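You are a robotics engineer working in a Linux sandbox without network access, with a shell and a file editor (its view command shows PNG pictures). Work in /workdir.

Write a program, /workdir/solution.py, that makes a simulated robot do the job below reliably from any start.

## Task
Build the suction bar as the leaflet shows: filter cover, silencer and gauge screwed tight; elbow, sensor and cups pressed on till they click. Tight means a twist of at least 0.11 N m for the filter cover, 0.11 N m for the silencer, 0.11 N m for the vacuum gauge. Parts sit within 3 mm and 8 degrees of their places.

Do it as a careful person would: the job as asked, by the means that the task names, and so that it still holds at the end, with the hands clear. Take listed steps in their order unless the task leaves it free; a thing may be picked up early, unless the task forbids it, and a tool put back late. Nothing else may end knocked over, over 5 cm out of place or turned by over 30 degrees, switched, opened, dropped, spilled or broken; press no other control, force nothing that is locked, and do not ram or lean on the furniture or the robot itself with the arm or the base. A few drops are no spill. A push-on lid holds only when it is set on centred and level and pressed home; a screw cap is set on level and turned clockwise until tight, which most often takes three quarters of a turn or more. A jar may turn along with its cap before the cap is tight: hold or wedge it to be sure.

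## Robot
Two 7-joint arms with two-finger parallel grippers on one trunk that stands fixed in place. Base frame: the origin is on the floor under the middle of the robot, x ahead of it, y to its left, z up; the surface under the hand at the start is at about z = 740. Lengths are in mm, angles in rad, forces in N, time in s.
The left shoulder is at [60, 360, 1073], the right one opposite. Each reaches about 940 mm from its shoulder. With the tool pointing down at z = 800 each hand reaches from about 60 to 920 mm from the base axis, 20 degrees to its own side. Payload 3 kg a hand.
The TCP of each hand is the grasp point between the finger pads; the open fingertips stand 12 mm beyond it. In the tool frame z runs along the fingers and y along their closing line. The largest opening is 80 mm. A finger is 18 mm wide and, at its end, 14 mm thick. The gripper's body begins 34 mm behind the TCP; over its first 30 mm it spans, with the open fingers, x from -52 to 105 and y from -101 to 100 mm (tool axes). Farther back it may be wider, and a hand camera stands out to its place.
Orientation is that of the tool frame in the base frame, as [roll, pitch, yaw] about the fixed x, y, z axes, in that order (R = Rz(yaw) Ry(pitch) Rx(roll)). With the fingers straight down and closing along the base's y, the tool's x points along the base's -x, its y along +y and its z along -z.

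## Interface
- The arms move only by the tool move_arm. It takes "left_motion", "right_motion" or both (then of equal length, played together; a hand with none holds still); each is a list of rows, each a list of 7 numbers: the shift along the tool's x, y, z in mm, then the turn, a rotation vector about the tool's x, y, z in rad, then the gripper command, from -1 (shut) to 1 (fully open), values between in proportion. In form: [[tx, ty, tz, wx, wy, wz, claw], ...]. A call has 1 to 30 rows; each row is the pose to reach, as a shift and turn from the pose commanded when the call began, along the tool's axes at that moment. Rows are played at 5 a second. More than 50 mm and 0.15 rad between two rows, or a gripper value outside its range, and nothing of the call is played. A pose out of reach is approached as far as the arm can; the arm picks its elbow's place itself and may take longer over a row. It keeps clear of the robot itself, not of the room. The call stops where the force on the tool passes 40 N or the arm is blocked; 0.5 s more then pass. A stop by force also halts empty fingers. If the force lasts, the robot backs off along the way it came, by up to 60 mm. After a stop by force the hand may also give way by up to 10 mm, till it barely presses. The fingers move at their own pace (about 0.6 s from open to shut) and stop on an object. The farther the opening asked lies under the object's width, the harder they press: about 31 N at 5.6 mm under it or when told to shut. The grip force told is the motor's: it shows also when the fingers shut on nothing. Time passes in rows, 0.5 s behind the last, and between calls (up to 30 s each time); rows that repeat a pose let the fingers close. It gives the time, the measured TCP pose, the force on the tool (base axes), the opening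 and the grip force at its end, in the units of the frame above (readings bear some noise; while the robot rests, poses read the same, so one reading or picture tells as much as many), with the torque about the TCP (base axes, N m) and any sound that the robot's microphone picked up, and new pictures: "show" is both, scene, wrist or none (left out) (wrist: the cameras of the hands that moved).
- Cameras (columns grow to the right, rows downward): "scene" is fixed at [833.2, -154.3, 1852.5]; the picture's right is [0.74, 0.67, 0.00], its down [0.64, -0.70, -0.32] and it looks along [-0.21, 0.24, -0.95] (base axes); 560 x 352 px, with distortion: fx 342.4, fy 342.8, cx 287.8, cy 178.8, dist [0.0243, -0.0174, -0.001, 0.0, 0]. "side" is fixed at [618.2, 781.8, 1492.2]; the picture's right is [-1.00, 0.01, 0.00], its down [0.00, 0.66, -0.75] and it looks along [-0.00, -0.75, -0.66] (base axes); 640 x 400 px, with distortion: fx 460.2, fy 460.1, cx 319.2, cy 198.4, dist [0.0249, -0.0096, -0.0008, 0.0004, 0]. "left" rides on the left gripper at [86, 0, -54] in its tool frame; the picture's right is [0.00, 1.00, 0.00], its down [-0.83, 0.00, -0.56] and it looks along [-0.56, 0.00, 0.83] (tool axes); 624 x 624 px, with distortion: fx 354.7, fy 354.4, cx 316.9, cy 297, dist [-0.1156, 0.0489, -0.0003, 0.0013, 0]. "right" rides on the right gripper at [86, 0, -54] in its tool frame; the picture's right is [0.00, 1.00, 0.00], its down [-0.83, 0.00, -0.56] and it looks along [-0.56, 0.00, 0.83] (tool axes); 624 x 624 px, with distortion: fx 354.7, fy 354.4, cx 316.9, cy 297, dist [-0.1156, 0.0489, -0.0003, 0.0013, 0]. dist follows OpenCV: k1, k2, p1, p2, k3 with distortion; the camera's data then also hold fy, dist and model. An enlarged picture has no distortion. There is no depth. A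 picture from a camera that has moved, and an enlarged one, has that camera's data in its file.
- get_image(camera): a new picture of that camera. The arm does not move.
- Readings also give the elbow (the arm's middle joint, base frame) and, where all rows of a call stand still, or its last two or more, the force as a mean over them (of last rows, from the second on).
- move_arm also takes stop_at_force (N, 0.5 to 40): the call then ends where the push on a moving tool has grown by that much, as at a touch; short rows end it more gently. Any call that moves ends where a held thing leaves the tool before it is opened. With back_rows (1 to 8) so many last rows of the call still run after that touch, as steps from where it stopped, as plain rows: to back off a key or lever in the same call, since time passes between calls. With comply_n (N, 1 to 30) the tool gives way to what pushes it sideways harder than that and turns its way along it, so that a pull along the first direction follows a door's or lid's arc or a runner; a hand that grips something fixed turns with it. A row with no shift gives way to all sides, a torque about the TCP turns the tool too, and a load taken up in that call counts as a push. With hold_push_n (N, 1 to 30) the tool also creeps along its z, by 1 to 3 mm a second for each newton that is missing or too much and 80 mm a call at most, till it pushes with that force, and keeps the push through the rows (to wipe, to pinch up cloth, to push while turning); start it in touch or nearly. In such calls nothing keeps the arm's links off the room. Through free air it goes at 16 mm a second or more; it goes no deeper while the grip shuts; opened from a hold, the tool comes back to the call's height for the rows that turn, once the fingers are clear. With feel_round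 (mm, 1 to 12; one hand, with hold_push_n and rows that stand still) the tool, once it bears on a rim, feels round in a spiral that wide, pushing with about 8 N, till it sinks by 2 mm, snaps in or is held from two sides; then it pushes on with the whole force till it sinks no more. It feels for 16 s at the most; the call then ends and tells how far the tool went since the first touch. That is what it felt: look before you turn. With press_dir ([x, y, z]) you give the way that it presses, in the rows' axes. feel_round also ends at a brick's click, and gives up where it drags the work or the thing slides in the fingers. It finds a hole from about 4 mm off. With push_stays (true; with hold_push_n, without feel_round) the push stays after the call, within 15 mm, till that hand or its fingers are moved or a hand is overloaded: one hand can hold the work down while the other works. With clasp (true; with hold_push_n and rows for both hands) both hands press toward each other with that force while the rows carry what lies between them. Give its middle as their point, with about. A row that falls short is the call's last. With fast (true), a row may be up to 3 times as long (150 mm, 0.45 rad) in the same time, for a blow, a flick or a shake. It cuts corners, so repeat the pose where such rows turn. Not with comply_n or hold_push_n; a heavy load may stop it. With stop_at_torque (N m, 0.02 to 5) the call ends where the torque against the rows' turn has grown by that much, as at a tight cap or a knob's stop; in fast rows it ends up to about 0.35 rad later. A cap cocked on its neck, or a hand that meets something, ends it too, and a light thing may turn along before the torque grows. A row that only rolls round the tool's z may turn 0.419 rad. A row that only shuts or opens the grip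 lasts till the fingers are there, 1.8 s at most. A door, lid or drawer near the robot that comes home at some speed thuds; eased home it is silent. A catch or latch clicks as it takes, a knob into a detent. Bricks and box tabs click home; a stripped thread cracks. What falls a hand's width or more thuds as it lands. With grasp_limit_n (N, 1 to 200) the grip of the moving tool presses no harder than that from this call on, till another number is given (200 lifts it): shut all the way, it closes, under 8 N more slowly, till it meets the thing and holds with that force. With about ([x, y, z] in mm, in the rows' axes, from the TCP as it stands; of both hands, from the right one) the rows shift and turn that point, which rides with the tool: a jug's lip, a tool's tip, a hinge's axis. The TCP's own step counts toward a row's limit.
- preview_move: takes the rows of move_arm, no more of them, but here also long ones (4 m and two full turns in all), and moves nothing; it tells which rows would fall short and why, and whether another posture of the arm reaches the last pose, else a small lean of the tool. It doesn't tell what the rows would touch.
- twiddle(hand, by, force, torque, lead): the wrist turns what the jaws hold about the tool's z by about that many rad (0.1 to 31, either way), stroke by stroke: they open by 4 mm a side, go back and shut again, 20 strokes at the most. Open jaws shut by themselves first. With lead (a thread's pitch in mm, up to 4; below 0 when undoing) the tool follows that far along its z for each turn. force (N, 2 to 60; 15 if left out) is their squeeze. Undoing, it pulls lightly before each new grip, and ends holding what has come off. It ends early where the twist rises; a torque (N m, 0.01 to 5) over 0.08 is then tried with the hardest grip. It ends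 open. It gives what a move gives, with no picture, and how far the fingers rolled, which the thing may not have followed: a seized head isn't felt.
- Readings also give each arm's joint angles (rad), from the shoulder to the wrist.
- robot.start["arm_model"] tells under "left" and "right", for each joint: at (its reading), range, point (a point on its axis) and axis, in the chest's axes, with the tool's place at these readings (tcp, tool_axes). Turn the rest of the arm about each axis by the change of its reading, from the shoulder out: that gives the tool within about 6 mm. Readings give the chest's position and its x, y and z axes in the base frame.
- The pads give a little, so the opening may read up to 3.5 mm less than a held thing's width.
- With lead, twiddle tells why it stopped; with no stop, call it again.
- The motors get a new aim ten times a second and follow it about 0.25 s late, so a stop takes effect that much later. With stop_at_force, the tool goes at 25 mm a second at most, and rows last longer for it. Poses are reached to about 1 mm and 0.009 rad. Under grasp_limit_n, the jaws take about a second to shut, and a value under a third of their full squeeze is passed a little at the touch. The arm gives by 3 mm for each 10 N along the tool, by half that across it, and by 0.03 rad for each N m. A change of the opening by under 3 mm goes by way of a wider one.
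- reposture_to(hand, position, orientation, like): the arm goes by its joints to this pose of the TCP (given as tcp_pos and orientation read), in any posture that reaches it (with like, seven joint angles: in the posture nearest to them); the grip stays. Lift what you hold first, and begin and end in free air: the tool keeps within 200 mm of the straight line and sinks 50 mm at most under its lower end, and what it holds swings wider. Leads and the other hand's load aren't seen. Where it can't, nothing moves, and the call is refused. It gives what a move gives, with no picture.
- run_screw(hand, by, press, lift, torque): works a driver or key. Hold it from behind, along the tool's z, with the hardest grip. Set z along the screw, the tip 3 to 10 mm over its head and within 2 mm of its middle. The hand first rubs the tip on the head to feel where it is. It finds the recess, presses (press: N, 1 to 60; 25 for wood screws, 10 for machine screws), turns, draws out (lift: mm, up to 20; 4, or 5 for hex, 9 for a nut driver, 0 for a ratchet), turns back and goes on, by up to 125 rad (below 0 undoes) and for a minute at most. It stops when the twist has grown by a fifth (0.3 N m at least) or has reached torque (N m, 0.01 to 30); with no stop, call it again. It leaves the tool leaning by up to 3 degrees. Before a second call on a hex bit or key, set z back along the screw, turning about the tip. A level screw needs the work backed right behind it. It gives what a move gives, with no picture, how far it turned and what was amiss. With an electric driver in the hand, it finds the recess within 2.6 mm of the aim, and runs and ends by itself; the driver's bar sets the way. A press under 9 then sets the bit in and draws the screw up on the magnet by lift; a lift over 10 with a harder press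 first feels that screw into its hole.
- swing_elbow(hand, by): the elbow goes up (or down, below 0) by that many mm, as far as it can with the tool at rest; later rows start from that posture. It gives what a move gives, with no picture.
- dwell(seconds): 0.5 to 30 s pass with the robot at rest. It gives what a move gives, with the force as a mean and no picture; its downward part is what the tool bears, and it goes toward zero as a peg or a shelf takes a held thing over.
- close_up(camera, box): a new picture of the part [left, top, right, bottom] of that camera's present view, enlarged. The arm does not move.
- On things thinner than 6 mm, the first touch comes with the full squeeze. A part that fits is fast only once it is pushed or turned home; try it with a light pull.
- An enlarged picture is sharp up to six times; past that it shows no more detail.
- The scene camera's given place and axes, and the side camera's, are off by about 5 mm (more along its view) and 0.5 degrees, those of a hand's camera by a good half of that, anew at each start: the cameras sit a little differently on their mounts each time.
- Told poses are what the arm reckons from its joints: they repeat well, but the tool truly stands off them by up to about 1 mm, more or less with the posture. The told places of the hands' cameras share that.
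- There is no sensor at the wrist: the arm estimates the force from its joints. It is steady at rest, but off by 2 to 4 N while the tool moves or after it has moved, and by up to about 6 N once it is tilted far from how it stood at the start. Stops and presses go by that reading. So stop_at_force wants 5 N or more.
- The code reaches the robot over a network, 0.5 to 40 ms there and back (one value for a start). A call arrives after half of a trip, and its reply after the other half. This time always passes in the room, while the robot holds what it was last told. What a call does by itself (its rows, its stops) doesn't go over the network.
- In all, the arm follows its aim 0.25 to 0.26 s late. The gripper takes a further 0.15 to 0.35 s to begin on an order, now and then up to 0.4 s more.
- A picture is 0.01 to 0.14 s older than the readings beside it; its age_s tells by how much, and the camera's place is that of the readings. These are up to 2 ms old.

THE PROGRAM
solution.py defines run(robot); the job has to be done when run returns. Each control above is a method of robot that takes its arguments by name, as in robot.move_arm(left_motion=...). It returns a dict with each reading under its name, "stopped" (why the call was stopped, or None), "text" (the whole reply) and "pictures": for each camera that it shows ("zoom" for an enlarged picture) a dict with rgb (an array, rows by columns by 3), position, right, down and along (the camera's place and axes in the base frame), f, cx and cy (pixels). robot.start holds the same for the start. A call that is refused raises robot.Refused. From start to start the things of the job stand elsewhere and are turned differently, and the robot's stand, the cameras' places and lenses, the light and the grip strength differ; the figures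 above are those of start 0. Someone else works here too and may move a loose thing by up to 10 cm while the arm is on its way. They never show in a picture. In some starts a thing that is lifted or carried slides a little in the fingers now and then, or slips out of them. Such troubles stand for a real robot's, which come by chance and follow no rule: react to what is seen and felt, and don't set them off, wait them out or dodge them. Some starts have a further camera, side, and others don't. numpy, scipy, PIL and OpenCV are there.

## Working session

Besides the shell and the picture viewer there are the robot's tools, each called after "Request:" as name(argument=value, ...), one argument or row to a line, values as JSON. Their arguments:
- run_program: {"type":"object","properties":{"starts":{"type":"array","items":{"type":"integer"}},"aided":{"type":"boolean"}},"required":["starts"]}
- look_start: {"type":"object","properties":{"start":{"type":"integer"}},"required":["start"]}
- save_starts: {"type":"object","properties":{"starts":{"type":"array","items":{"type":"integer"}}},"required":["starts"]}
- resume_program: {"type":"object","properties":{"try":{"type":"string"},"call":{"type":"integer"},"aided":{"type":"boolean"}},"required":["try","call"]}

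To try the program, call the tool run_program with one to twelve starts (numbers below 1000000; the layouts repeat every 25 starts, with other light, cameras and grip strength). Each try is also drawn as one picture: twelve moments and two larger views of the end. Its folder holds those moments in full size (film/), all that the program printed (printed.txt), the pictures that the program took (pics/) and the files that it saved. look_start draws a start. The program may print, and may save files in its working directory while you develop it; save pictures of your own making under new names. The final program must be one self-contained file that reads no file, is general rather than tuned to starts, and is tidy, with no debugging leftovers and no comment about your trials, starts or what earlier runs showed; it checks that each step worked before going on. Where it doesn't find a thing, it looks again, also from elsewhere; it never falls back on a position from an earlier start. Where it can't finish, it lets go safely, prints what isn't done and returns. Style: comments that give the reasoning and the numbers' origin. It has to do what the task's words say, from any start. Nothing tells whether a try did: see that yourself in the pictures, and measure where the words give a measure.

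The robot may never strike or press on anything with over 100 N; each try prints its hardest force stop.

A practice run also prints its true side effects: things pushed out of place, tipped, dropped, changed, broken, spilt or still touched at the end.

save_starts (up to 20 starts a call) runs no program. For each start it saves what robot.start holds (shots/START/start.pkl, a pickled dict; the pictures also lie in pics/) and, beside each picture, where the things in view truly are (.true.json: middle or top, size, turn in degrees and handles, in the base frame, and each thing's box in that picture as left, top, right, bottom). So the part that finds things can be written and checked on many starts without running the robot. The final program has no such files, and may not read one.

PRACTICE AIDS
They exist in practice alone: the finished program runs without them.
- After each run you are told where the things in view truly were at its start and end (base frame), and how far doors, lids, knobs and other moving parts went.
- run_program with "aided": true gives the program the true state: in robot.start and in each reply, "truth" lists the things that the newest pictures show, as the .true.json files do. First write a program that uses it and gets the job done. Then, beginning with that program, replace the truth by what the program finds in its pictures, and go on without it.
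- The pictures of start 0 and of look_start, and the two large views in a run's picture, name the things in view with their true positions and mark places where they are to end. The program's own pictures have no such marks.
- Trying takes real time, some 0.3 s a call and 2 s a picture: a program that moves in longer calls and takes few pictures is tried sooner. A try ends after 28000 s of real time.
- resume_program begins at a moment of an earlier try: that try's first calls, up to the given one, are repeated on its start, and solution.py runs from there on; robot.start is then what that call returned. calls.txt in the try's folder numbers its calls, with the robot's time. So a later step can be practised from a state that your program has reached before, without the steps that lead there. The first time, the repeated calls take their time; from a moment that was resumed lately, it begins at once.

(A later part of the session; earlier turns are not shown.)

```bash
cd /workdir && cat src/g_job.py
```

```text
# ------------------------------------------------------------------- the job

HOVER = 10.0   # a held part waits this far over its seat while both are measured
TOUCH = 10.0   # N; well over the 2 to 4 N by which the force reading drifts in a move
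PRESS = 25.0   # N; the pads begin to slide on a part at about this push
TWIST = 0.17   # N m; the 0.11 asked for, and more than the 0.05 by which the reading drifts in a turn
ATTEMPTS = 10  # for each part; setting it down for a better hold counts as one


class Job:
    """The steps of the work."""

    def __init__(self, robot):
        self.robot, self.bench = robot, Bench(robot)
        self.grasp = None  # from the moment a hand goes for a part till it has let go of it

    def check_hold(self):
        if not self.grasp.firm:
            raise Trouble(f"it is not in the fingers, which are {self.grasp.hand.width:.0f} mm apart")

    def pick(self, grasp, destination):
        """Go to a part, look where exactly it is, and grip it."""
        bench, hand, part = self.bench, grasp.hand, grasp.part
        # If anything goes amiss from here on, the part has to be looked for again.
        bench.loose.remove(part)
        self.grasp = grasp
        hand.opening, hand.latched = grasp.width + APPROACH, False
        bench.go(hand, raised(grasp.stance, 50))
        if part.seat is None:
            bench.relocate(hand, part)
            grasp = plan_grasp(hand, part, destination, bench.obstacles())
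            if grasp is None:
                raise Trouble(f"the {hand.name} hand has no room to take it")
            self.grasp, hand.opening = grasp, grasp.width + APPROACH
        change = grasp.stance - hand.stance
        if norm(change[:2]) > 6 or norm(change[3:]) > 0.25:
            bench.go(hand, raised(grasp.stance, 50))
        top = apply(part.T, part.kind.shape.cloud)[:, 2].max()
        bench.failed.append(grasp.stance)  # till it proves good
        if (hand.move(raised(grasp.stance, top + 18 - grasp.stance[2]), pace=10)
                or hand.move(grasp.stance, stop_at_force=TOUCH)):
            if hand.stance[2] > grasp.stance[2] + 3:
                raise Trouble("the hand touched something on its way down")
            hand.move(raised(hand.stance, 1))
        hand.jaws(0)
        self.check_hold()
        bench.failed.clear()
        # The pads have drawn the part to the middle between them.
        held = inverse(hand.T) @ part.T
        grasp.held = pose((0, grasp.held[1, 3] - held[1, 3], 0)) @ held
        if part.seat is None:
            hand.move(raised(hand.stance, 25), pace=13)
            self.check_hold()

    def carry(self, stance):
        grasp = self.grasp
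        hanging = norm(apply(grasp.held, grasp.part.kind.shape.cloud) - PINCH * UP).max()
        self.bench.go(grasp.hand, stance, hanging)
        self.check_hold()

    def let_go(self):
        grasp, self.grasp = self.grasp, None
        hand = grasp.hand
        hand.jaws(max(grasp.width + PLAY, hand.opening or hand.width + PLAY), grasp_limit_n=200)
        hand.move(raised(hand.stance, 40), pace=15)

    def set_down(self, destination):
        """Put the held part on a free spot, to be taken again from there."""
        bench, grasp = self.bench, self.grasp
        hand, kind = grasp.hand, grasp.part.kind
        bench.measure_held(grasp)
        choices = destination(grasp.held, hand.stance[4])
        _, stance = easiest(hand, choices, grasp.width + PLAY, bench.obstacles(), hand.stance)
        if stance is None:
            raise Trouble("there is no place to set it down")
        self.carry(raised(stance, TRAY + HOVER))
        hand.move(raised(stance, -4), pace=3, stop_at_force=0.7 * TOUCH)
        self.check_hold()
        bench.loose.append(Part(kind, grasp.carried))
        self.let_go()

    def set_on(self, seat):
        """Bring the held part over its seat, line it up by sight and lower it. Gives the seat as seen."""
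        bench, grasp = self.bench, self.grasp
        hand, obstacles = grasp.hand, bench.obstacles()
        opening = grasp.width + PLAY
        _, stance = easiest(hand, onto_seat(seat, bench.bar)(grasp.held, None), opening, obstacles, hand.stance)
        if stance is None:
            raise Trouble("as it sits in the fingers, it cannot be brought to its seat")
        if grasp.part.seat is seat:
            stance = hand.stance
        else:
            if seat.joint == "screw":
                stance[3], _ = longest_stroke(hand, stance, opening, obstacles)
            self.carry(raised(stance, seat.way + HOVER - seat.drop))
        for trial in range(3):
            home = bench.local_bar(grasp) @ pose((*seat.at, seat.home))
            bench.measure_held(grasp)
            stances = hand.unwound(placings(seat.kind, grasp.held, home, stance[3:4]))
            stance = stances[np.abs(stances[:, 3] - stance[3]).argmin()]
            if easiest(hand, [(0, [raised(stance, seat.drop + 2)])], opening, obstacles, stance)[1] is None:
                raise Trouble("it has moved too far in the fingers")
            if grasp.part.seat is None:
                hand.move(raised(stance, seat.way + 4))
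            # A slim part may swing in the pads if it is rubbed on a rim, so it is first measured again.
            if self.lower(seat, stance, may_feel=trial > 0 or seat.joint != "slide"):
                grasp.part.seat = seat
                return home
            grasp.part.seat = None
            hand.move(raised(stance, seat.way + HOVER), pace=5, stop_at_force=PRESS)
            self.check_hold()
        raise Trouble("it does not go onto its seat")

    def lower(self, seat, stance, may_feel):
        """Lower the held part toward the stance that has it home. Gives whether it has gone on."""
        hand, thread = self.grasp.hand, THREAD_TURNS * seat.lead

        def short():
            return hand.stance[2] - stance[2]

        def down_to(height, pace, force):
            here = hand.stance_of(hand.aim)
            return hand.move(raised(here, min(0, stance[2] + height - here[2])), pace=pace, stop_at_force=force)

        # A stop takes effect 0.25 s late, so the rim is met slowly.
        stopped = down_to(seat.way - 7, 1.5, TOUCH)
        if seat.joint == "screw":
            if not stopped:
                down_to(thread - 1.5, 3, TOUCH)
            stopped = short() > thread + 2.5
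        if stopped and may_feel and not hand.latched:
            self.check_hold()
            hand.feel(TOUCH)
        if seat.joint == "slide" and short() < seat.way - 3:
            down_to(seat.drop, 5, TOUCH + 4)
        # The arm gives 3 mm for each 10 N, so to press it aims beyond the place.
        for force in (TOUCH + 4, PRESS):
            if seat.joint == "click" and not hand.latched and short() < seat.way - 2:
                down_to(-0.4 * force, 2, force)
        self.check_hold()
        return {"slide": short() < seat.way - 8, "screw": short() < thread + 2.5, "click": hand.latched}[seat.joint]

    def ease_off(self, seat):
        """Slacken the grip on a part that has clicked while bearing on it, as a sudden release may jolt it loose."""
        hand = self.grasp.hand
        hand.move(raised(hand.stance, seat.drop), pace=2.5)
        hand.jaws(0, grasp_limit_n=3)

    def screw(self, seat, home):
        """Turn the part that has been set on clockwise, stroke by stroke, till it is tight."""
        hand, opening = self.grasp.hand, self.grasp.width + PLAY
        whole, turned, stops = 2 * np.pi * THREAD_TURNS, 0.0, 0

        def on_thread(heading, turned):
            left = seat.lead * max(0, whole - turned) / (2 * np.pi)
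            return np.array([*apply(home, (seat.kind.pinches[0].height + left) * UP), heading, 0])

        first, last = longest_stroke(hand, on_thread(0, whole), opening, self.bench.obstacles())
        hand.jaws(opening)
        hand.move(on_thread(first, 0))
        while turned < whole + 12:
            if hand.opening:
                # The pads slip at about 0.25 N m under 15 N, which spares the thread like a clutch.
                hand.jaws(0, grasp_limit_n=15 if turned < whole + 4 else 22)
                self.check_hold()
            start, free = hand.stance[3], whole - 1.5 - turned
            if stops == 2:
                # After a stop the arm eases back a little, so the last turn is one without a stop.
                hand.roll_to(on_thread(start - 0.35, turned), pace=0.06)
                return
            if free > 0.3:  # fast while the thread is sure to run free
                end = max(last, start - free)
                hand.roll_to(raised(on_thread(end, turned + start - end), -0.7))
            else:
                stopped = hand.roll_to(on_thread(last, turned + start - last), pace=0.1, stop_at_torque=TWIST)
                stops = 0 if not stopped else stops + 1 if start - hand.stance[3] < 0.4 else 1
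            turned += start - hand.stance[3]
            if "crack" in hand.heard:
                raise Trouble("its thread cracked")
            if hand.stance[3] - last < 0.6:
                hand.jaws(opening)
                if hand.roll_to(on_thread(first, turned)):
                    raise Trouble("the open hand touched something as it turned back")
        raise Trouble("it does not get tight")

    def check_seat(self, hand, seat, fastened):
        """Look whether a seat's part is in its place; if it does not seem so, look again from the side."""
        bench = self.bench
        part = bench.inspect(hand, seat)
        if not bench.in_place(part):
            bench.gaze(hand, seat.kind.middle(bench.home(seat)), 170, turn=1.2)
            part = bench.inspect(hand, seat)
        if fastened and bench.in_place(part):
            bench.fitted[seat] = part
        elif part:
            bench.loose.append(part)

    def plan(self, parts, destination):
        grasps = [plan_grasp(hand, part, destination, self.bench.obstacles(part))
                  for part in parts for hand in self.bench.hands]
        # The nearer parts go first, as the farther seats need the lean that reaches the farther parts.
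        return min(filter(None, grasps), key=lambda grasp: grasp.cost + grasp.stance[0] / 100, default=None)

    def attempt(self, seat):
        """Fit a part to a seat or, where no hold allows that, put it where one does."""
        bench, kind = self.bench, seat.kind
        parts = [part for part in bench.loose if part.kind is kind]
        # What is half on, or has fallen, comes first, as it may be in the way.
        parts = [part for part in parts if part.seat is seat] or [part for part in parts if not part.upright] or parts
        destination = onto_seat(seat, bench.bar)
        grasp = self.plan(parts, destination)
        if grasp is None:
            destination = onto_spots(parts[0], bench.free_spots(parts[0]))
            grasp = self.plan(parts[:1], destination)
            if grasp is None:
                bench.loose.remove(parts[0])
                bench.trail[kind] = [parts[0].middle]
                raise Trouble("no hand can take it where it lies")
            self.pick(grasp, destination)
            self.set_down(destination)
            return
        self.pick(grasp, destination)
        home = self.set_on(seat)
        if seat.joint == "screw":
            self.screw(seat, home)
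        if seat.joint == "click":
            self.ease_off(seat)
        self.let_go()
        self.check_seat(grasp.hand, seat, fastened=seat.joint != "click" or grasp.hand.latched)
        if seat not in bench.fitted:
            raise Trouble("it is not fast in its place")

    def recover(self, seat):
        """After trouble: empty the hand without dropping anything, and see what is on the seat."""
        bench, grasp = self.bench, self.grasp
        if grasp is None:
            return
        hand, part = grasp.hand, grasp.part
        # A move ends where the part leaves the fingers.
        bench.trail[part.kind] = [part.middle if hand.opening else hand.stance[:3]]
        if grasp.firm and part.seat is None:
            try:
                return self.set_down(onto_spots(part, bench.free_spots(part)))
            except Trouble:
                if grasp.firm:
                    hand.move(raised(hand.stance, bench.table - hand.stance[2]), stop_at_force=TOUCH)
        self.let_go()
        if norm(hand.stance[:2] - bench.home(seat)[:2, 3]) < 20:
            self.check_seat(hand, seat, fastened=seat.joint == "slide")

    def complete(self, seat):
        """Keep at a seat till it has its part, as the later steps build on it."""
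        bench, kind = self.bench, seat.kind
        for number in range(ATTEMPTS):
            if bench.missing(kind):
                bench.search(kind, fallen=number > 0)
            try:
                self.attempt(seat)
            except (Trouble, self.robot.Refused) as trouble:
                print(f"Trouble with the {kind.name}: {trouble}.")
                self.recover(seat)
            if seat in bench.fitted:
                return
        raise Trouble(f"the {kind.name} could not be fitted")

    def build(self):
        try:
            self.bench.survey(height=230)
        except (Trouble, self.robot.Refused) as trouble:
            print(f"Looking again from higher up: {trouble}.")
            self.bench.survey(height=300)
        for seat in SEATS:
            self.complete(seat)

    def withdraw(self):
        if self.grasp:
            self.let_go()
        for hand in self.bench.hands:
            self.bench.park(hand)


def run(robot):
    job = Job(robot)
    for step in (job.build, job.withdraw):
        try:
            step()
        except (Trouble, robot.Refused) as trouble:
            print(f"Stopped: {trouble}.")
    undone = [seat.kind.name for seat in SEATS if seat not in job.bench.fitted]
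    print(f"Not fitted: {', '.join(undone)}." if undone else "The suction bar is built.")
```

```bash
cd /workdir && cat src/f_bench.py src/e_plan.py
```

```text
# ----------------------------------------------------------------- the bench

FOUND = 0.4       # merit from which a match is taken for a part; stray edges give up to about 0.3
BAR_FOUND = 0.55  # the bar shows 0.7 of its edges or more, a pose that is 2 mm off only half


class Bench:
    """What is known of the things on the table, and the ways to find out more."""

    def __init__(self, robot):
        self.hands = [Hand(robot, "right"), Hand(robot, "left")]
        self.overviews = [View(picture) for picture in robot.start["pictures"].values()]
        self.bar = None
        self.trays = []                  # size and pose of each
        self.scenery = np.zeros((0, 3))  # points on the leaflet, the trays and their pegs
        self.failed = []                 # stances in which the part in work could not be gripped
        self.bare = np.zeros((0, 3))     # places with nothing on them: x, y and the room around
        self.loose = []                  # parts that have yet to be fitted
        self.fitted = {}                 # seat: the part on it
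        self.trail = {}                  # kind: the places where one belongs, or was last seen or held

    # -- what is where

    @property
    def table(self):
        return TABLE if self.bar is None else self.bar[2, 3]

    @property
    def parts(self):
        return [*self.loose, *self.fitted.values()]

    @property
    def skyline(self):
        return max([self.table + STEM_TOP] + [part.T[2, 3] + part.kind.height for part in self.parts])

    def home(self, seat):
        return self.bar @ pose((*seat.at, seat.home))

    def things(self, but=None):
        return [(BAR, self.bar)] + [(part.kind.shape, part.T) for part in self.parts if part is not but]

    def obstacles(self, but=None):
        cloud = np.vstack([self.scenery] + [apply(T, shape.cloud) for shape, T in self.things(but)])
        return Obstacles(cloud, self.table + TRAY, self.failed)

    def screens(self, point, but=None):
        """The things that may stand in the way of a look at a point."""
        return [(shape, T) for shape, T in self.things(but)
                if norm(T[:2, 3] - point[:2]) < (260 if shape is BAR else 75)]

    def levels(self, point):
        """Heights on which a part may rest at a point, which is known to about 12 mm."""
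        levels, on_table = [TRAY] * (len(self.trays) < len(TRAYS)), True
        for size, T in [(BAR_SIZE, self.bar), *self.trays]:
            beyond = np.max(np.abs(apply(inverse(T), point)[:2]) - np.divide(size[:2], 2))
            levels += [size[2]] * int(beyond < 12)
            on_table &= beyond > -12
        return self.table + np.unique(levels + [0] * int(on_table))

    def missing(self, kind):
        return sum(seat.kind is kind for seat in SEATS) - sum(part.kind is kind for part in self.parts)

    def in_place(self, part):
        """Whether a part sits on its seat within the 3 mm and 8 degrees of the task."""
        if part is None:
            return False
        off = inverse(self.home(part.seat)) @ part.T
        turn = wrap(bearing(off[:3, 0]), part.kind.period) if part.kind.period else 0
        # Sideways the seat itself guides a part, so there the camera's own error of 1 mm is allowed for.
        return abs(off[2, 3]) < 3 and norm(off[:2, 3]) < 3 + 1 and max(slant(off), abs(turn)) < np.radians(8)

    def free_spots(self, part):
        """A few places to set a part down, as (cost, place); the best are where both hands reach."""
        need = max(part.kind.radius, part.kind.height / 2) + 8
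        places = self.bare[self.bare[:, 2] > need, :2]
        places = places[KDTree(self.obstacles(part).cloud[:, :2]).query(places)[0] > need + 6]
        costs, spots = norm(places - (self.bar[0, 3] - 130, 0)) / 100, []
        while len(places) and len(spots) < 5:
            best = costs.argmin()
            spots.append((costs[best], np.r_[places[best], self.table]))
            apart = norm(places - places[best]) > 70
            places, costs = places[apart], costs[apart]
        return spots

    # -- moving about

    def go(self, hand, stance, hanging=12):
        """Bring a hand to a stance, the other one out of its way; hanging mm stand out below the pinch."""
        for other in self.hands:
            if other is not hand:
                self.park(other)
        hand.travel(stance, self.skyline + hanging + 12)

    def park(self, hand):
        """Out to its own side, well over the bench."""
        stance = np.array([*hand.shoulder[:2] + (500, 120 * hand.outward), TABLE + 240, 0, 0])
        if norm(stance[:3] - hand.stance[:3]) > 30:
            stance[3] = hand.roll(hand.stance) - hand.roll(stance)
            hand.travel(stance, self.skyline + 50)

    def gaze(self, hand, point, distance, turn=0.0, lean=0.0):
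        """Hold the camera at about distance from a point, which it sees past the fingers."""
        stance = np.array([*point, bearing(point - hand.shoulder) - hand.outward * turn, lean])
        sight = np.array([-0.35, 0, 0.94])  # in the tool's axes, the middle of the picture's free part
        stance[:3] -= tool_axes(stance) @ (hand.camera[:3, 3] + distance * sight - PINCH * UP)
        stance[2] = max(stance[2], self.skyline + 25)
        stance, obstacles = hand.within_reach(stance, EASY_STRETCH - 8), Obstacles(self.scenery, self.table)
        while obstacles.clearance(stance[None], FULL_OPENING)[0] < 40:
            stance[0] -= 10
        hand.opening = FULL_OPENING
        self.go(hand, stance)

    def nearest_hand(self, point):
        return min(self.hands, key=lambda hand: norm(hand.shoulder - point))

    # -- looking

    def survey(self, height):
        """Find the bar, set both cameras right by it, and find the leaflet, parts, trays and bare places."""
        shots, guesses = [], [spot_bar(view) for view in self.overviews]

        def shoot(hand):
            shots.append((hand, hand.look()))
            guesses.append(spot_bar(shots[-1][1]))
            guesses.sort(key=FIRST)

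        for hand in self.hands:
            for aside in (310, 80):
                self.go(hand, (640, aside * hand.outward, TABLE + height, 0, 0))
                shoot(hand)
            hand.white = shots[-1][1].white
            if guesses[0][0] > 150:
                raise Trouble("the bar is nowhere to be seen")
            # Seen with the hand turned three ways, an error of its camera's mount shows itself.
            for turn, lean in ((1.6, 0.0), (3.1, 0.4)):
                self.gaze(hand, guesses[0][1][:3, 3] + (-30, 40 * hand.outward, BAR_SIZE[2]), height, turn, lean)
                shoot(hand)
        views = [view for _, view in shots]
        outer, inner, others = views[0::4], views[1::4], views[2::4] + views[3::4]
        fits = [find_bar(view, T) for view, (_, T) in zip(inner + inner, guesses) if T is not None]
        near, _ = max(fits, key=SECOND)
        sightings = [(hand, view, *find_bar(view, near)) for hand, view in shots]
        sightings = [sighting[:3] for sighting in sightings if sighting[3] > BAR_FOUND]
        if len({hand for hand, _, _ in sightings}) < 2:
            raise Trouble("the bar does not look as it should")
        self.bar, mounts = calibrate(sightings)
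        for hand, view in shots:
            hand.mount = mounts[hand]
            view.T = view.told @ hand.mount
        T, quality = find_leaflet(inner, self.bar)
        if quality > FOUND:
            self.scenery = apply(T @ LEAFLET_LEAN, grid([0], span(210, 10), np.arange(3, 305, 10)))
        for view in inner + outer + others:  # springs are too fine to be told in these pictures
            ahead = view.eye + 280 * view.T[:3, 2]
            self.take_stock(view, [kind for kind in KINDS if kind is not SPRING], ahead, 280, fallen=False)
        for size, slots in TRAYS:
            T = find_tray(inner + outer, size, slots, self.loose, self.table)
            if T is not None:
                self.note_tray(size, slots, T)
        self.bare = bare_places(inner + outer, [part.T[:2, 3] for part in self.loose], self.table)

    def note_tray(self, size, slots, T):
        self.trays.append((size, T))
        pegs = [kind.stand.cloud + (*at, TRAY) for kind, at in slots if kind.stand]
        top = block(size[0] / 2, size[1] / 2, 0, TRAY).cloud
        self.scenery = np.vstack([self.scenery, apply(T, np.vstack([top, *pegs]))])
        for kind, at in slots:
            self.trail.setdefault(kind, []).append(apply(T, (*at, TRAY)))

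    def take_stock(self, view, kinds, centre, radius, fallen):
        """Note those parts in a view that are still missing."""
        levels = self.levels if fallen else lambda _: [self.table + TRAY]
        for kind in filter(self.missing, kinds):
            for merit, T in spot_parts(view, kind, rests(kind, fallen), centre, radius, levels, [(BAR, self.bar)]):
                known = [norm(kind.middle(T) - part.middle) < kind.radius + part.kind.radius - 4
                         for part in self.parts]
                if merit > FOUND and self.missing(kind) and not any(known):
                    self.loose.append(Part(kind, T))

    def search(self, kind, fallen):
        """Look for the missing parts of a kind in enlarged pictures: along their trail, then all over."""
        tiles = grid(span(260, 130), span(520, 130), [20]) + self.bar[:3, 3]
        tiles = tiles[[norm((tile - self.nearest_hand(tile).shoulder)[:2]) < 960 for tile in tiles]]
        away = KDTree(np.array(self.trail.get(kind) or [self.bar[:3, 3]])[:, :2]).query(tiles[:, :2])[0]
        tiles, away = tiles[away.argsort()], np.sort(away)
        near, far = tiles[away < 170], tiles[away >= 170]
        # From the front; from straight above, which shows what lies behind the bar; from the side.
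        front, above, aside = (0, 0), (2.8, 0.4), (1.4, 0.2)
        rounds = [(near, front, False)] * (not fallen) + [
            (todo, angles, True) for todo, angles in
            ((near, front), (near, above), (far, front), (near, aside), (far, above))]
        for todo, angles, any_way_up in rounds:
            while len(todo):
                hand = self.nearest_hand(todo[0])
                self.gaze(hand, todo[0], 250, *angles)
                seen = (norm(todo - todo[0]) < 140) & hand.outlook().shows(todo)
                for tile in todo[seen]:
                    self.take_stock(hand.look_closely(tile, 105), [kind], tile, 75, any_way_up)
                    if not self.missing(kind):
                        return
                todo = todo[1:][~seen[1:]]
        raise Trouble(f"the {kind.name} is nowhere to be seen")

    def relocate(self, hand, part):
        """Measure a loose part again from close by, as someone may have moved it."""
        kind = part.kind
        view, others = hand.look_closely(part.middle, kind.radius + 32), self.screens(part.middle, part)
        found = spot_parts(view, kind, rests(kind, not part.upright), part.middle, 0, self.levels, others)
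        # Just where it was, its edges are proof enough, however the light falls on it.
        [T] = best_matches(view, kind.shape, [part.T], grid(span(6, 0.7), span(6, 0.7), [0]), others, 0.5)
        merit, T = max([*found, examine(view, kind, T, others, credit=0.75)], key=FIRST)
        if merit < 0.85 * FOUND:
            raise Trouble("it is no longer where it was")
        part.T = T

    def measure_held(self, grasp):
        """See how a part sits in the fingers, where it may have slid or swung."""
        hand, kind = grasp.hand, grasp.part.kind
        view = hand.look_closely(kind.middle(grasp.carried), max(kind.radius, kind.height / 2) + 17)
        merit, T = find_held(view, kind, grasp.carried, hand.T @ pose(PINCH * UP))
        if merit > FOUND:
            grasp.held = inverse(hand.T) @ T

    def local_bar(self, grasp):
        """The bar as the camera sees it from here, so that the arm's errors are the same for part and seat."""
        others = self.things()[1:] + [(grasp.part.kind.shape, grasp.carried)]
        view, frame = grasp.hand.look(), pose(grasp.hand.stance[:3])
        [T] = best_matches(view, BAR, [self.bar], grid(*[span(4, 0.6)] * 3), others, 0.4)
        T, quality = fit([view], BAR, T, (1, 1, 1, 0.005, 0.005, 0.005), others, 1.5, frame, self.bar)
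        return T if quality > BAR_FOUND else self.bar

    def inspect(self, hand, seat):
        """The part that a hand's camera sees on a seat, all the way down or not; None if there is none."""
        kind, home = seat.kind, self.home(seat)
        view = hand.look_closely(kind.middle(home), kind.radius + 32)
        merit, T = find_seated(view, kind, home, seat.way, self.screens(home[:3, 3]))
        # A bright wire gives a merit of 0.55 or more, all else 0.7; an empty seat gives up to 0.42.
        return Part(kind, T, seat) if merit > (0.45 if kind is SPRING else 0.55) else None
# ------------------------------------------------------------------ planning

LEANS = np.radians([0, 6, 12, 18, 24, 30, 36, 42, 48, -8, -16, -22, -26, -30])
APPROACH = 14.0  # the jaws come down open by this much more than a part's width


@dataclass(eq=False)
class Part:
    kind: Kind
    T: np.ndarray      # its pose as last seen
    seat: Seat = None  # the seat that it is on, fast or not

    @property
    def middle(self):
        return self.kind.middle(self.T)

    @property
    def upright(self):
        return slant(self.T) < 0.25


@dataclass
class Grasp:
    hand: Hand
    part: Part
    stance: np.ndarray
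    width: float
    held: np.ndarray  # the part's pose in the tool's frame
    cost: float

    @property
    def carried(self):
        return self.hand.T @ self.held

    @property
    def firm(self):
        """Whether the jaws are shut on the part; its width may read up to 3.5 mm less than it is."""
        return self.hand.opening == 0 and abs(self.hand.width - self.width + 1.5) < 4


@dataclass
class Obstacles:
    """What the hand has to keep clear of: points on the things, the level of the trays, and failed stances."""
    cloud: np.ndarray
    floor: float
    failed: list = ()

    def over(self, level):
        """The same for a hand that keeps its fingers over a level anyway."""
        return Obstacles(self.cloud[self.cloud[:, 2] > level + 3], max(self.floor, level), self.failed)

    def clearance(self, stances, opening):
        """The narrowest gap that the hand leaves in each of the stances."""
        axes, pinches = tool_axes(stances), stances[:, :3]
        reach = 150 + norm(pinches[:, :2] - pinches[0, :2]).max()
        near = (norm(self.cloud[:, :2] - pinches[0, :2]) < reach) & (self.cloud[:, 2] > pinches[0, 2] - 35)
        local = ((self.cloud[near] - pinches[:, None]) @ axes + PINCH * UP).astype(np.float32)
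        local = np.ascontiguousarray(local.transpose(2, 0, 1))
        gap = np.full(len(stances), 50.0)
        for low, high in np.float32((gripper_shape(opening) + WRIST).boxes):
            middle, half = (low + high) / 2, (high - low) / 2
            outside = (np.abs(local - middle[:, None, None]) - half[:, None, None]).max(0)
            gap = np.minimum(gap, outside.min(1, initial=50))
            if high[2] < -30:  # only the fingers may go down to the trays and the table
                lowest = pinches[:, 2] + axes[:, 2] @ (middle - PINCH * UP) - np.abs(axes[:, 2]) @ half
                gap = np.minimum(gap, lowest - self.floor)
        return gap


def easiest(hand, choices, opening, obstacles, after):
    """Of (cost, stances) choices, the stance with most room and least strain: (its cost, it), or (inf, None)."""
    best = np.inf, None
    for cost, stances in choices:
        stances = hand.unwound(stances)
        stances = stances[(hand.stretch(stances) < FULL_STRETCH) & (np.abs(hand.roll(stances)) < ROLL_RANGE)]
        if len(stances) and cost < best[0]:
            gap = obstacles.clearance(stances, opening)
            cost = (cost + ((hand.stretch(stances) - EASY_STRETCH).clip(0) / 8) ** 2
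                    + ((10 - gap).clip(0) / 3) ** 2 + (stances[:, 4] / 0.45) ** 2
                    + 0.2 * np.abs(hand.roll(stances) - hand.roll(after)))
            for failed in obstacles.failed:
                cost += 15 * np.exp(-norm(np.c_[(stances - failed)[:, :3] / 10, wrap(stances - failed, np.pi)[:, 3:]]))
            cost[gap < 0] = np.inf
            if cost.min() < best[0]:
                best = cost.min(), stances[cost.argmin()]
    return best


def takings(kind, T):
    """Ways to pinch a part at T: (cost, width, stances that all hold it alike)."""
    on_end, floor = abs(T[2, 2]) > 0.97, kind.lowest(T)
    for rank, pinch in enumerate([*kind.pinches, Pinch(kind.height / 2, kind.height, UP)]):
        across = np.cross(T[:3, 2], UP) if pinch.line is None else T[:3, :3] @ pinch.line
        point = apply(T, pinch.height * UP) + pinch.middle * across
        if abs(across[2]) > 0.25 or (T[2, 2] > 0.97 and pinch.height < kind.height / 2):
            continue
        families = [around(36)] if on_end and pinch.line is None else bearing(across) + [[-np.pi / 2], [np.pi / 2]]
        for lean, headings, aside in itertools.product(LEANS, families, [0] if on_end else [0, -5, 5]):
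            # The corner of a fingertip, 8 mm on and 9 mm aside, has to stay over what the part lies on.
            rise = max(0, floor + 8 * np.cos(lean) + 9 * abs(np.sin(lean)) + 1 - point[2])
            if rise < 7:
                place = point + rise * UP + aside * np.cross(across, UP)
                yield rank + abs(aside) / 2, pinch.width, np.array([(*place, heading, lean) for heading in headings])


def upright_lean(held):
    """The lean at which a held part is upright."""
    return np.arctan2(held[0, 2], -held[2, 2])


def placings(kind, held, goal, headings=around(36)):
    """Stances that have a held part stand upright at goal; a round one may have any of the headings."""
    lean = upright_lean(held)
    if kind.period:
        turn = bearing(goal[:3, 0]) - bearing(tool_axes((0, 0, 0, 0, lean)) @ held[:3, 0])
        headings = turn + np.arange(0, 6, kind.period)
    stances = np.array([(*goal[:3, 3], heading, lean) for heading in headings])
    stances[:, :3] -= tool_axes(stances) @ (held[:3, 3] - PINCH * UP)
    return stances


def onto_seat(seat, bar):
    """A destination: for a part as it is held, the (cost, stances) that put it on a seat."""
    def choices(held, _):
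        # A part can be screwed only if the tool's axis is its own.
        if abs(held[1, 2]) < 0.2 and abs(upright_lean(held)) < (0.07 if seat.joint == "screw" else 1.2):
            yield 0, placings(seat.kind, held, bar @ pose((*seat.at, seat.home + seat.drop)))
    return choices


def onto_spots(part, spots):
    """A destination: one of some free spots, with the part as nearly upright as the hand can turn it."""
    kind, tilt = part.kind, slant(part.T)

    def choices(held, taken):
        lean = upright_lean(held)
        # Let go at up to 14 degrees, every part falls back on its foot; one on its head is laid on its side.
        tilts = [(0, 0), (2, 0.12), (6, 0.24)] + [(10, 1.57), (12, 1.75)] * (tilt > 2.5)
        leans = [(cost, lean - np.sign(lean) * rest) for cost, rest in tilts if abs(held[1, 2]) < 0.2]
        for (cost, lean), (more, spot) in itertools.product([*leans, (40, taken)], spots):
            T = tool_pose(np.array([0, 0, 0, 0, lean])) @ held
            height = -kind.lowest(T)
            if height > 8 * np.cos(lean) + 9 * abs(np.sin(lean)) and -0.8 < lean < 1.15:
                yield cost + more, np.array([(*spot + height * UP, heading, lean) for heading in around(18)])
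    return choices


def plan_grasp(hand, part, destination, obstacles):
    """The grasp that best suits both taking a part and setting it down at a destination, or None."""
    kind, options, around_it = part.kind, [], obstacles.over(part.kind.lowest(part.T))
    turned_over = [part.T @ pose(kind.height * UP, (np.pi, 0, 0))] * (kind.reversible and not part.upright)
    for T in [part.T, *turned_over]:
        for cost, width, stances in takings(kind, T):
            held = inverse(tool_pose(stances[0])) @ T
            if apply(held, kind.shape.cloud)[:, 2].min() > -31:  # clear of the gripper's body
                cost, stance = easiest(hand, [(cost, stances)], width + APPROACH, around_it, hand.stance)
                options.append((cost, width, stances, T, held))
    best, limit = None, np.inf
    for cost, width, stances, T, held in sorted(options, key=FIRST):
        if cost < limit:
            more, there = easiest(hand, destination(held, stances[0, 4]), width + PLAY, obstacles, hand.stance)
            if cost + more < limit:
                limit = cost + more
                _, stance = easiest(hand, [(0, stances)], width + APPROACH, around_it, there)
                best = Grasp(hand, part, stance, width, inverse(tool_pose(stance)) @ T, limit)
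    return best


def longest_stroke(hand, stance, opening, obstacles):
    """First and last heading of the longest clockwise turn that the open hand has room for."""
    headings = stance[3] - hand.roll(stance) - span(ROLL_RANGE - 0.1, 0.05)
    gap = obstacles.clearance(np.array([(*stance[:3], heading, 0) for heading in headings]), opening)
    for need in (5, 3, 1):
        runs = [list(run) for free, run in itertools.groupby(range(len(gap)), lambda i: gap[i] > need) if free]
        run = max(runs, key=len, default=[])
        if len(run) > 25:
            return headings[run[0]], headings[run[-1]]
    raise Trouble("there is no room to turn the hand")
```

```bash
cd /workdir && cat src/b_models.py src/d_hand.py
```

```text
# ---------------------------------------------------------------- the things
# Sizes are those of the kit, in mm, measured in enlarged pictures. A part's frame has its
# origin in the middle of its foot. The bar's lies on the table under its middle, with x from
# the row of ports to the row of stems and y toward the air port.

TABLE = 740.0  # height of the table as the task gives it; the bar's pose refines it
TRAY = 8.0     # thickness of the trays

STEMS = [(24, 90.5 * (1.5 - i)) for i in range(4)]  # "4 x 90.5" is printed on the bar
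AIR_PORT, FILTER_PORT, EJECTOR_PORT, GAUGE_PORT, SENSOR_PORT = (
    (-22, y) for y in (150, 82, 0, -82, -150))
BAR_SIZE, STEM_TOP = (100, 360, 30), 93
BAR = sum(
    (turned((4.96, 34), (4.96, 91.65), (3.63, STEM_TOP), at=at, rings=[1, 2]) + hexagon(11.1, 34, at)
     for at in STEMS),
    rounded_block(BAR_SIZE[0] / 2, BAR_SIZE[1] / 2, BAR_SIZE[2], 2)
    + turned((4, 30), (4, 40), (3, 41), at=AIR_PORT, rings=[0, 1, 2])
    + turned((14.1, 30), (14.1, 38.5), (4, 40), (4, 53), (3, 54), at=FILTER_PORT, rings=[3, 4])
    + turned((10.8, 30), (10.8, 47), (9.8, 48), at=EJECTOR_PORT, rings=[1])
    + turned((5, 33), (5, 42), (4, 44), at=GAUGE_PORT, rings=[2]) + hexagon(8.06, 33, GAUGE_PORT)
    + wire(rectangle(14.36, 18.3, 36.65, SENSOR_PORT)) + wire(rectangle(14.36, 18.3, 30, SENSOR_PORT))
    + block(14.36, 18.3, 30, 36.65, SENSOR_PORT)
    + block(17, 13, 0, 7, (0, 193)) + block(17, 13, 0, 7, (0, -193)))  # the brackets that hold it down


def leaflet_shape():
    """The lines of the leaflet: an A3 board that leans back by 30 degrees, with two rows of five panels."""
    lines = [[(0, y, 14), (0, y, 277)] for y in np.linspace(-201.3, 201.3, 6)]
    lines += [[(0, -210, z), (0, 210, z)] for z in (6, 145, 277, 303)]
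    return sum((wire(apply(LEAFLET_LEAN, line)) for line in lines), Shape())


LEAFLET_LEAN = pose(turn=(0, np.radians(30), 0))
LEAFLET = leaflet_shape()

# The outline of the two black pads of an open hand as its camera sees them, in the tool's frame.
PADS = sum((wire(np.multiply(line, (1, sign, 1))) for sign in (-1, 1) for line in (
    [(8.85, 41, 10.1), (8.85, 49.35, 10.1), (8.85, 49.35, -4.9)],
    [(8.85, 48.45, -4.9), (-8.85, 48.45, -4.9), (-8.85, 40, -4.9), (-8.85, 40, 1)])), Shape())

# Hue in degrees, and ranges of saturation and brightness. All are taken relative to the table,
# which takes out a camera's cast and exposure.
COLOURS = {
    "red": (2, (0.35, 1), (0.15, 1.3)),
    "orange": (24, (0.3, 1), (0.35, 1.8)),
    "brass": (41, (0.22, 0.8), (0.2, 1.8)),
    "yellow": (53, (0.45, 1), (0.35, 1.7)),
    "blue": (219, (0.4, 1), (0.2, 1.4)),
    "pale blue": (212, (0.12, 0.34), (0.3, 1.1)),
    "black": (None, (0, 0.2), (0.01, 0.3)),
    "grey": (None, (0, 0.12), (0.4, 1.1)),
    "steel": (None, (0, 0.13), (0.25, 1.8)),
    "white": (None, (0, 0.11), (0.55, 2.0)),
    "dark": (None, (0, 1), (0.01, 0.6)),
}


def side(colour, r, *heights):
    """A patch of colour on the side of a round part that faces the camera."""
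    return colour, "side", np.vstack([circle(r, z, angles=(-0.7, 0, 0.7)) for z in heights])


def face(colour, r, z, where="top"):
    """A ring of colour that shows from the part's top, from its foot, or always."""
    return colour, where, circle(r, z, angles=around(6))


def tipped(*degrees):
    """What points up, in a part's frame, when it is tipped about its y axis by each of the angles."""
    return [(np.sin(angle), 0, np.cos(angle)) for angle in np.radians(degrees)]


@dataclass
class Pinch:
    """A place where the pads can hold a part."""
    height: float
    width: float
    line: tuple = None   # the closing line in the part's frame; None where the part is round
    middle: float = 0.0  # how far along that line the middle lies off the axis


@dataclass(eq=False)
class Kind:
    """A kind of part: what it looks like, how it can be held and how it can lie."""
    name: str
    shape: Shape
    radius: float
    height: float
    patches: list              # its colours, the most telling one first
    pinches: list              # the best one first
    ups: list                  # what may point up, in its frame, after a fall
    period: float = 0.0        # where its turn matters: the turn after which it is the same again
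    phases: int = 1            # where it does not: how many turns must still be tried to match its edges
    reversible: bool = False   # both ends are alike
    stand: Shape = None        # the peg or holder that it has on its tray

    def middle(self, T):
        return apply(T, self.height / 2 * UP)

    def lowest(self, T):
        return apply(T, self.shape.cloud)[:, 2].min()


def elbow_shape():
    """The spout points along y, as the leaflet shows it on the bar."""
    shape = turned((8, 0), (8, 13), (8, 27), (6, 30), rings=[0, 1, 3]) + rings((4.3, 0))
    for y0, y1, r in ((8, 17, 6.5), (17, 20, 7)):
        shape += wire([(0, y0, 21), (0, y1, 21)], r) + wire(circle(7, y1)[:, [0, 2, 1]] + 21 * UP)
    return shape + block(4.5, 6.5, 16.5, 25.5, (0, 13.5))


def peg(r):
    return turned((r, 0), (r, 11), rings=[])


ACROSS, LENGTHWISE = (1, 0, 0), (0, 1, 0)
SPRING = Kind(
    "spring", Coil(7.2, 0.97, [1, 3, 7, 11, 15, 19, 23, 27, 29]), 8.2, 30,
    [side("ribbed", 7, 7, 15, 23), face("ribbed", 5, 27, "always")],
    [Pinch(24.5, 16.4), Pinch(27, 16.4), Pinch(19, 16.4)], tipped(90), phases=8, reversible=True, stand=peg(3.5))
BUSH = Kind(
    "bush", turned((10, 0), (10, 18), rings=[0, 1], bore=5.3)
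    + rings((6.15, 0), (5.33, 0.8), (5.33, 17.2), (6.15, 18)), 10, 18,
    [side("brass", 10, 5, 13), face("brass", 8, 18), face("dark", 1.5, 18)],
    [Pinch(13, 20), Pinch(15, 20)], tipped(90), reversible=True, stand=peg(4))
FILTER = Kind(
    "filter", turned((10, 0), (10, 26), rings=[0, 1], bore=4.5) + rings((5.2, 0), (5.2, 26)), 10, 26,
    [side("white", 10, 6, 13, 20), face("white", 7.5, 26), face("dark", 1, 26)],
    [Pinch(19, 20), Pinch(22, 20)], tipped(90), reversible=True, stand=peg(4))
CARTRIDGE = Kind(
    "ejector cartridge", turned((4.8, 0), (6, 1.3), (6, 34.5), (4.8, 36), rings=[0, 1, 3])
    + rings((6, 5.7), (6, 7.5), (6, 28.2), (6, 30)), 6, 36,
    [side("orange", 6, 19, 24), face("orange", 3, 36)],
    [Pinch(28.5, 12), Pinch(31, 12), Pinch(22, 12)], tipped(90), stand=peg(8))
COVER = Kind(
    "filter cover", turned((18.5, 0), (18.5, 12), (17.5, 12), (17.5, 41), rings=[0, 2, 3]), 17.5, 42,
    [side("pale blue", 17.5, 26, 35), face("pale blue", 10, 42), side("black", 18.5, 5)],
    [Pinch(33, 35), Pinch(36, 35), Pinch(23, 35)], tipped(91.5, 180))
SILENCER = Kind(
    "silencer", turned((15, 0), (15, 36), (13, 38), rings=[0, 1, 2]) + rings((10, 38.15)), 15, 38,
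    [side("black", 15, 8, 18, 28), face("grey", 6, 38), face("black", 12.5, 38)],
    [Pinch(28, 30), Pinch(31, 30), Pinch(20, 30)], tipped(90, 180))
GAUGE = Kind(
    "gauge", turned((9, 0), (9, 14), (20, 15), (20, 31), (19, 32), rings=[0, 2, 3, 4]) + rings((17.8, 32.2)), 20, 32,
    [face("white", 10, 32), face("dark", 0.5, 33), side("steel", 20, 23)],
    [Pinch(28, 40), Pinch(23, 40)], tipped(53.5, 90, 180))
SENSOR = Kind(
    "sensor", rounded_block(11, 15, 32, 1.5) + wire(rectangle(8, 12, 32.1)), 15, 32,
    [side("yellow", 11, 8, 16), face("dark", 5.5, 32)],
    [Pinch(z, width, line) for z in (26, 29, 18) for width, line in ((30, LENGTHWISE), (22, ACROSS))],
    [*tipped(90, 180), LENGTHWISE], period=np.pi)
ELBOW = Kind(
    "elbow", elbow_shape(), 8, 30,
    [side("black", 7, 18, 26), side("brass", 8, 3, 8), ("blue", "always", np.array([(0, 18.5, 21)]))],
    [Pinch(22, 16, ACROSS), Pinch(25, 16, ACROSS), Pinch(27.5, 16, ACROSS), Pinch(22, 28, LENGTHWISE, 6)],
    [*tipped(90, -90, 180), (0, -0.78, 0.62)], period=2 * np.pi)
CUP = Kind(
    "cup", turned((11, 0), (11, 15), (20, 19), (13, 22), (26, 33), (26, 35), rings=[0, 2, 4, 5])
    + rings((24, 35), (5.5, 0)), 26, 35,
    [side("blue", 12, 20, 30), face("blue", 22, 34)],
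    [Pinch(33, 52), Pinch(6, 22)], tipped(65.5, 180))


# The size of each tray, and the slots on it where the parts are laid out.
TRAYS = [
    ((180, 100, TRAY), [(kind, (46 * (i - 1.5), y)) for i in range(4) for kind, y in ((SPRING, 26), (BUSH, -26))]),
    ((420, 56, TRAY), [(kind, (60 * (i - 3), 0))
                       for i, kind in enumerate((ELBOW, FILTER, COVER, CARTRIDGE, SILENCER, GAUGE, SENSOR))]),
    ((158, 136, TRAY), [(CUP, (x, y)) for x in (-45, 45) for y in (-39, 39)]),
]


@dataclass(eq=False)
class Seat:
    """Where a part belongs on the bar; heights are those of the part's foot."""
    kind: Kind
    at: tuple
    entry: float       # where it begins to pass over, or into, what is there
    home: float        # where it ends
    joint: str = "slide"
    lead: float = 0.0  # pitch of its thread
    drop: float = 0.0  # how far it is left to slide down by itself, which gives the hand room;
                       # below 0, how far the hand presses on beyond its place

    @property
    def way(self):
        return self.entry - self.home


THREAD_TURNS = 3  # each of the three threads is this many turns long

# The leaflet's steps 2 to 8, in its order.
SEATS = [
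    *(Seat(SPRING, at, STEM_TOP, 34, drop=12) for at in STEMS),
    *(Seat(BUSH, at, STEM_TOP, 64, drop=2) for at in STEMS),
    Seat(FILTER, FILTER_PORT, 54, 40, drop=1), Seat(CARTRIDGE, EJECTOR_PORT, 48, 30, drop=1),
    Seat(COVER, FILTER_PORT, 66, 30.5, "screw", 1.5), Seat(SILENCER, EJECTOR_PORT, 66, 39, "screw", 1.5),
    Seat(GAUGE, GAUGE_PORT, 44, 33, "screw", 1.0),
    Seat(SENSOR, SENSOR_PORT, 37, 30, "click", drop=-4), Seat(ELBOW, AIR_PORT, 41, 30, "click", drop=-4),
    *(Seat(CUP, at, STEM_TOP, 82.5, "click", drop=-4) for at in reversed(STEMS)),
]
KINDS = list(dict.fromkeys(seat.kind for seat in SEATS))
# ----------------------------------------------------------------- the hands
# A stance is (x, y, z, heading, lean): the pinch point between the pads, the tool's turn about
# the vertical, and its turn about the closing line. At heading 0 the camera is on the robot's
# side of the fingers; a positive lean raises the camera. The stems lie beyond the reach of an
# upright tool, so there the tool leans outward while the part hangs upright between the pads.

PINCH = 4.0           # the pinch point lies this far beyond the TCP, 8 mm short of the fingertips
FULL_OPENING = 80.0
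PLAY = 7.0            # the jaws open by this much more than a part's width to let go of it
EASY_STRETCH = 698.0  # shoulder to wrist; by the arm model the straight arm measures 719 mm
FULL_STRETCH = 715.0
ROLL_MIDDLE, ROLL_RANGE = 0.79, 2.65  # the last joint's range, less 0.2 rad at either end


def tool_axes(stances):
    """Axes of the tool, as columns, for one stance or for many."""
    stances = np.asarray(stances, float)
    return Rotation.from_euler("ZY", stances[..., 3:]).as_matrix() * (-1, 1, -1)


def tool_pose(stance):
    axes = tool_axes(stance)
    return pose(stance[:3] - PINCH * axes[:, 2], axes)


def raised(stance, by):
    return np.asarray(stance, float) + (0, 0, by, 0, 0)


def gripper_shape(opening):
    """Fingers and body as boxes in the tool's frame; the first two are the fingertips."""
    shape = Shape()
    for half_x, half_y, z0, z1, out in ((9, 7.3, -7, 12, 7.3), (10, 6, -15, -5, 14.5), (11, 7.5, -35, -15, 18.5)):
        for sign in (-1, 1):
            shape += block(half_x, half_y, z0, z1, (0, sign * (opening / 2 + out)))
    return shape + block(19, 101, -100, -33.5)


WRIST = (block(13, 17, -80, -42, (-39, 0))     # box opposite the camera
         + block(19, 15, -85, -48, (91, 0))    # camera
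         + block(30, 6, -95, -68, (50, 0))     # its stalk
         + block(60, 60, -150, -100)           # flange
         + block(140, 65, -265, -150))         # last links


class Hand:
    """One arm with its gripper and camera."""

    def __init__(self, robot, name):
        self.robot, self.name, self.reply = robot, name, robot.start
        chest = pose(robot.start["chest position"], np.transpose(robot.start["chest axes"]))
        self.shoulder = apply(chest, robot.start["arm_model"][name]["point"][0])
        self.outward = 1 if name == "left" else -1
        self.mount = np.eye(4)  # from the camera as told to the camera as it really sits
        self.white = None       # the colour that the table has in its pictures
        self.opening = FULL_OPENING
        self.aim = self.T       # the pose that it was last told to take
        self.latched = False    # whether the part that it worked on last has clicked home and stayed so
        self.wide = View(robot.get_image(camera=name)["pictures"][name])
        self.camera = inverse(self.T) @ self.wide.told

    @property
    def T(self):
        turn = Rotation.from_euler("xyz", self.reply[f"{self.name}_orientation"])
        return pose(self.reply[f"{self.name}_tcp_pos"], turn.as_matrix())

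    @property
    def width(self):
        return self.reply[f"{self.name}_gripper_width"]

    @property
    def heard(self):
        return str(self.reply.get("heard") or "")

    @property
    def stance(self):
        return self.stance_of(self.T)

    def stance_of(self, T):
        heading = bearing(T[:3, 1]) - np.pi / 2
        return self.unwound(np.r_[apply(T, PINCH * UP), heading, np.arctan2(T[2, 0], -T[2, 2])])

    def roll(self, stances):
        """How far the last joint is from the middle of its range."""
        return stances[..., 3] - bearing(stances[..., :3] - self.shoulder) + self.outward * ROLL_MIDDLE

    def unwound(self, stances):
        """The same stances with the headings counted as the last joint can reach them."""
        stances = np.array(stances, float)
        roll = self.roll(stances)
        stances[..., 3] += wrap(roll) - roll
        return stances

    def stretch(self, stances):
        """Shoulder to wrist, which by the arm model is 207 mm behind the TCP and 88 mm aside."""
        axis = tool_axes(stances)[..., 2]
        arm = stances[..., :3] - (207 + PINCH) * axis - self.shoulder
        lengthwise = (arm * axis).sum(-1)
        return np.hypot(lengthwise, norm(arm - lengthwise[..., None] * axis) - 88)

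    def within_reach(self, stance, limit=EASY_STRETCH):
        """The stance, drawn in toward the shoulder as far as it has to be."""
        stance = np.array(stance, float)
        inward = self.shoulder[:2] - stance[:2]
        for _ in range(200):
            if self.stretch(stance) <= limit:
                break
            stance[:2] += 2 * inward / norm(inward)
        return stance

    def send(self, moves, **options):
        """Play rows of shift and turn from the commanded pose. Gives why the arm stopped early, or None."""
        claw = np.clip(2 * self.opening / FULL_OPENING - 1, -1, 1)
        rows = [[float(value) for value in (*move, claw)] for move in moves]
        self.reply = self.robot.move_arm(**{f"{self.name}_motion": rows}, **options)
        # A catch snaps as it takes and pops as it comes undone; the part looks the same either way.
        self.latched = (self.latched or "snap" in self.heard or "click" in self.heard) and "pop" not in self.heard
        # The commanded pose isn't told, so it is kept count of; a stop says where it leaves it.
        stopped, end = self.reply["stopped"], moves[-1]
        if stopped:
            got = inverse(self.aim) @ self.T
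            got, weights = np.r_[got[:3, 3], rotvec(got)], np.array([1, 1, 1, 50, 50, 50])
            way = np.linspace([0 * got, *moves[:-1]], moves, 30).reshape(-1, 6)
            misses = norm(np.c_[(way - got)[:, :3], wrap(way - got)[:, 3:]] * weights)
            end = way[misses.argmin()] if "row's line" in stopped and misses.min() < 3 else got
        self.aim = self.aim @ pose(end[:3], end[3:])
        return stopped

    def move(self, *stances, pace=45.0, **options):
        """Go through the stances in straight lines, pace mm to a row."""
        rows, start = [], self.stance_of(self.aim)
        for number, end in enumerate(stances):
            way = end - start
            # A row may turn 0.15 rad; a repeated row keeps the arm from cutting a corner.
            count = int(max(norm(way[:3]) / pace, norm(way[3:]) / 0.135)) + 1
            rows += rows[-1:] * (number > 0)
            rows += [self.within_reach(start + way * (i + 1) / count, FULL_STRETCH + 2) for i in range(count)]
            start = end
        for first in range(0, len(rows), 30):
            moves = [inverse(self.aim) @ tool_pose(row) for row in rows[first:first + 30]]
            if self.send([np.r_[move[:3, 3], rotvec(move)] for move in moves], **options):
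                break
        return self.reply["stopped"]

    def feel(self, push):
        """Bear down on a rim with the held part and feel round for the way in."""
        self.send([np.zeros(6)] * 2, hold_push_n=push, feel_round=3, press_dir=(-self.aim[2, :3]).tolist())
        self.aim = self.T

    def roll_to(self, stance, pace=0.4, **options):
        """Go to an upright stance by rolling about the tool's axis alone, which allows longer rows."""
        turn = self.stance_of(self.aim)[3] - stance[3]
        end = np.r_[(inverse(self.aim) @ tool_pose(stance))[:3, 3], 0, 0, turn]
        count = min(30, int(abs(turn) / pace) + 1)
        return self.send([end * (i + 1) / count for i in range(count)], **options)

    def travel(self, stance, height):
        """Go to a stance by way of a height that clears everything, and make sure of arriving."""
        here, stance = self.stance, self.unwound(stance)
        over = [raised(end, height - end[2]) for end in (here, stance) if end[2] < height - 1]
        stopped = self.move(*over, stance)
        if not stopped and norm(self.stance[:3] - stance[:3]) > 2.5:
            self.aim = self.T
            stopped = self.move(stance)
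        if stopped or norm(self.stance[:3] - stance[:3]) > 6:
            raise Trouble(f"the {self.name} hand did not get to its place ({stopped or 'out of reach'})")
        # In free air the measured pose scatters round the commanded one, which evens out errors of count.
        miss = inverse(self.aim) @ self.T
        self.aim = self.aim @ pose(miss[:3, 3] / 3, rotvec(miss) / 3)

    def jaws(self, opening, **options):
        """Open or shut the fingers with the arm at rest."""
        self.opening = opening
        self.send([np.zeros(6)], **options)

    def outlook(self):
        """The camera as it stands now, for working out what a picture would show."""
        self.wide.T = self.T @ self.camera @ self.mount
        self.wide.screens = [(gripper_shape(self.width), self.T)]
        return self.wide

    def view(self, picture, white=None):
        # The told places of camera and tool err differently, by up to 1 mm; what counts is the tool's.
        picture = {**picture, "position": apply(self.T, self.camera[:3, 3])}
        return View(picture, self.mount, self.outlook().screens, white)

    def look(self):
        return self.view(self.robot.get_image(camera=self.name)["pictures"][self.name])

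    def look_closely(self, point, margin):
        """An enlarged picture of a point and margin mm around it."""
        wide = self.outlook()
        side = wide.size.min()
        half = np.clip(margin * wide.scale(point), side / 12, side / 2)  # sharp up to six times
        middle = np.clip(wide.project(point), half, wide.size - half)
        box = [int(value) for value in (*(middle - half), *(middle + half))]
        return self.view(self.robot.close_up(camera=self.name, box=box)["pictures"]["zoom"], self.white)
```

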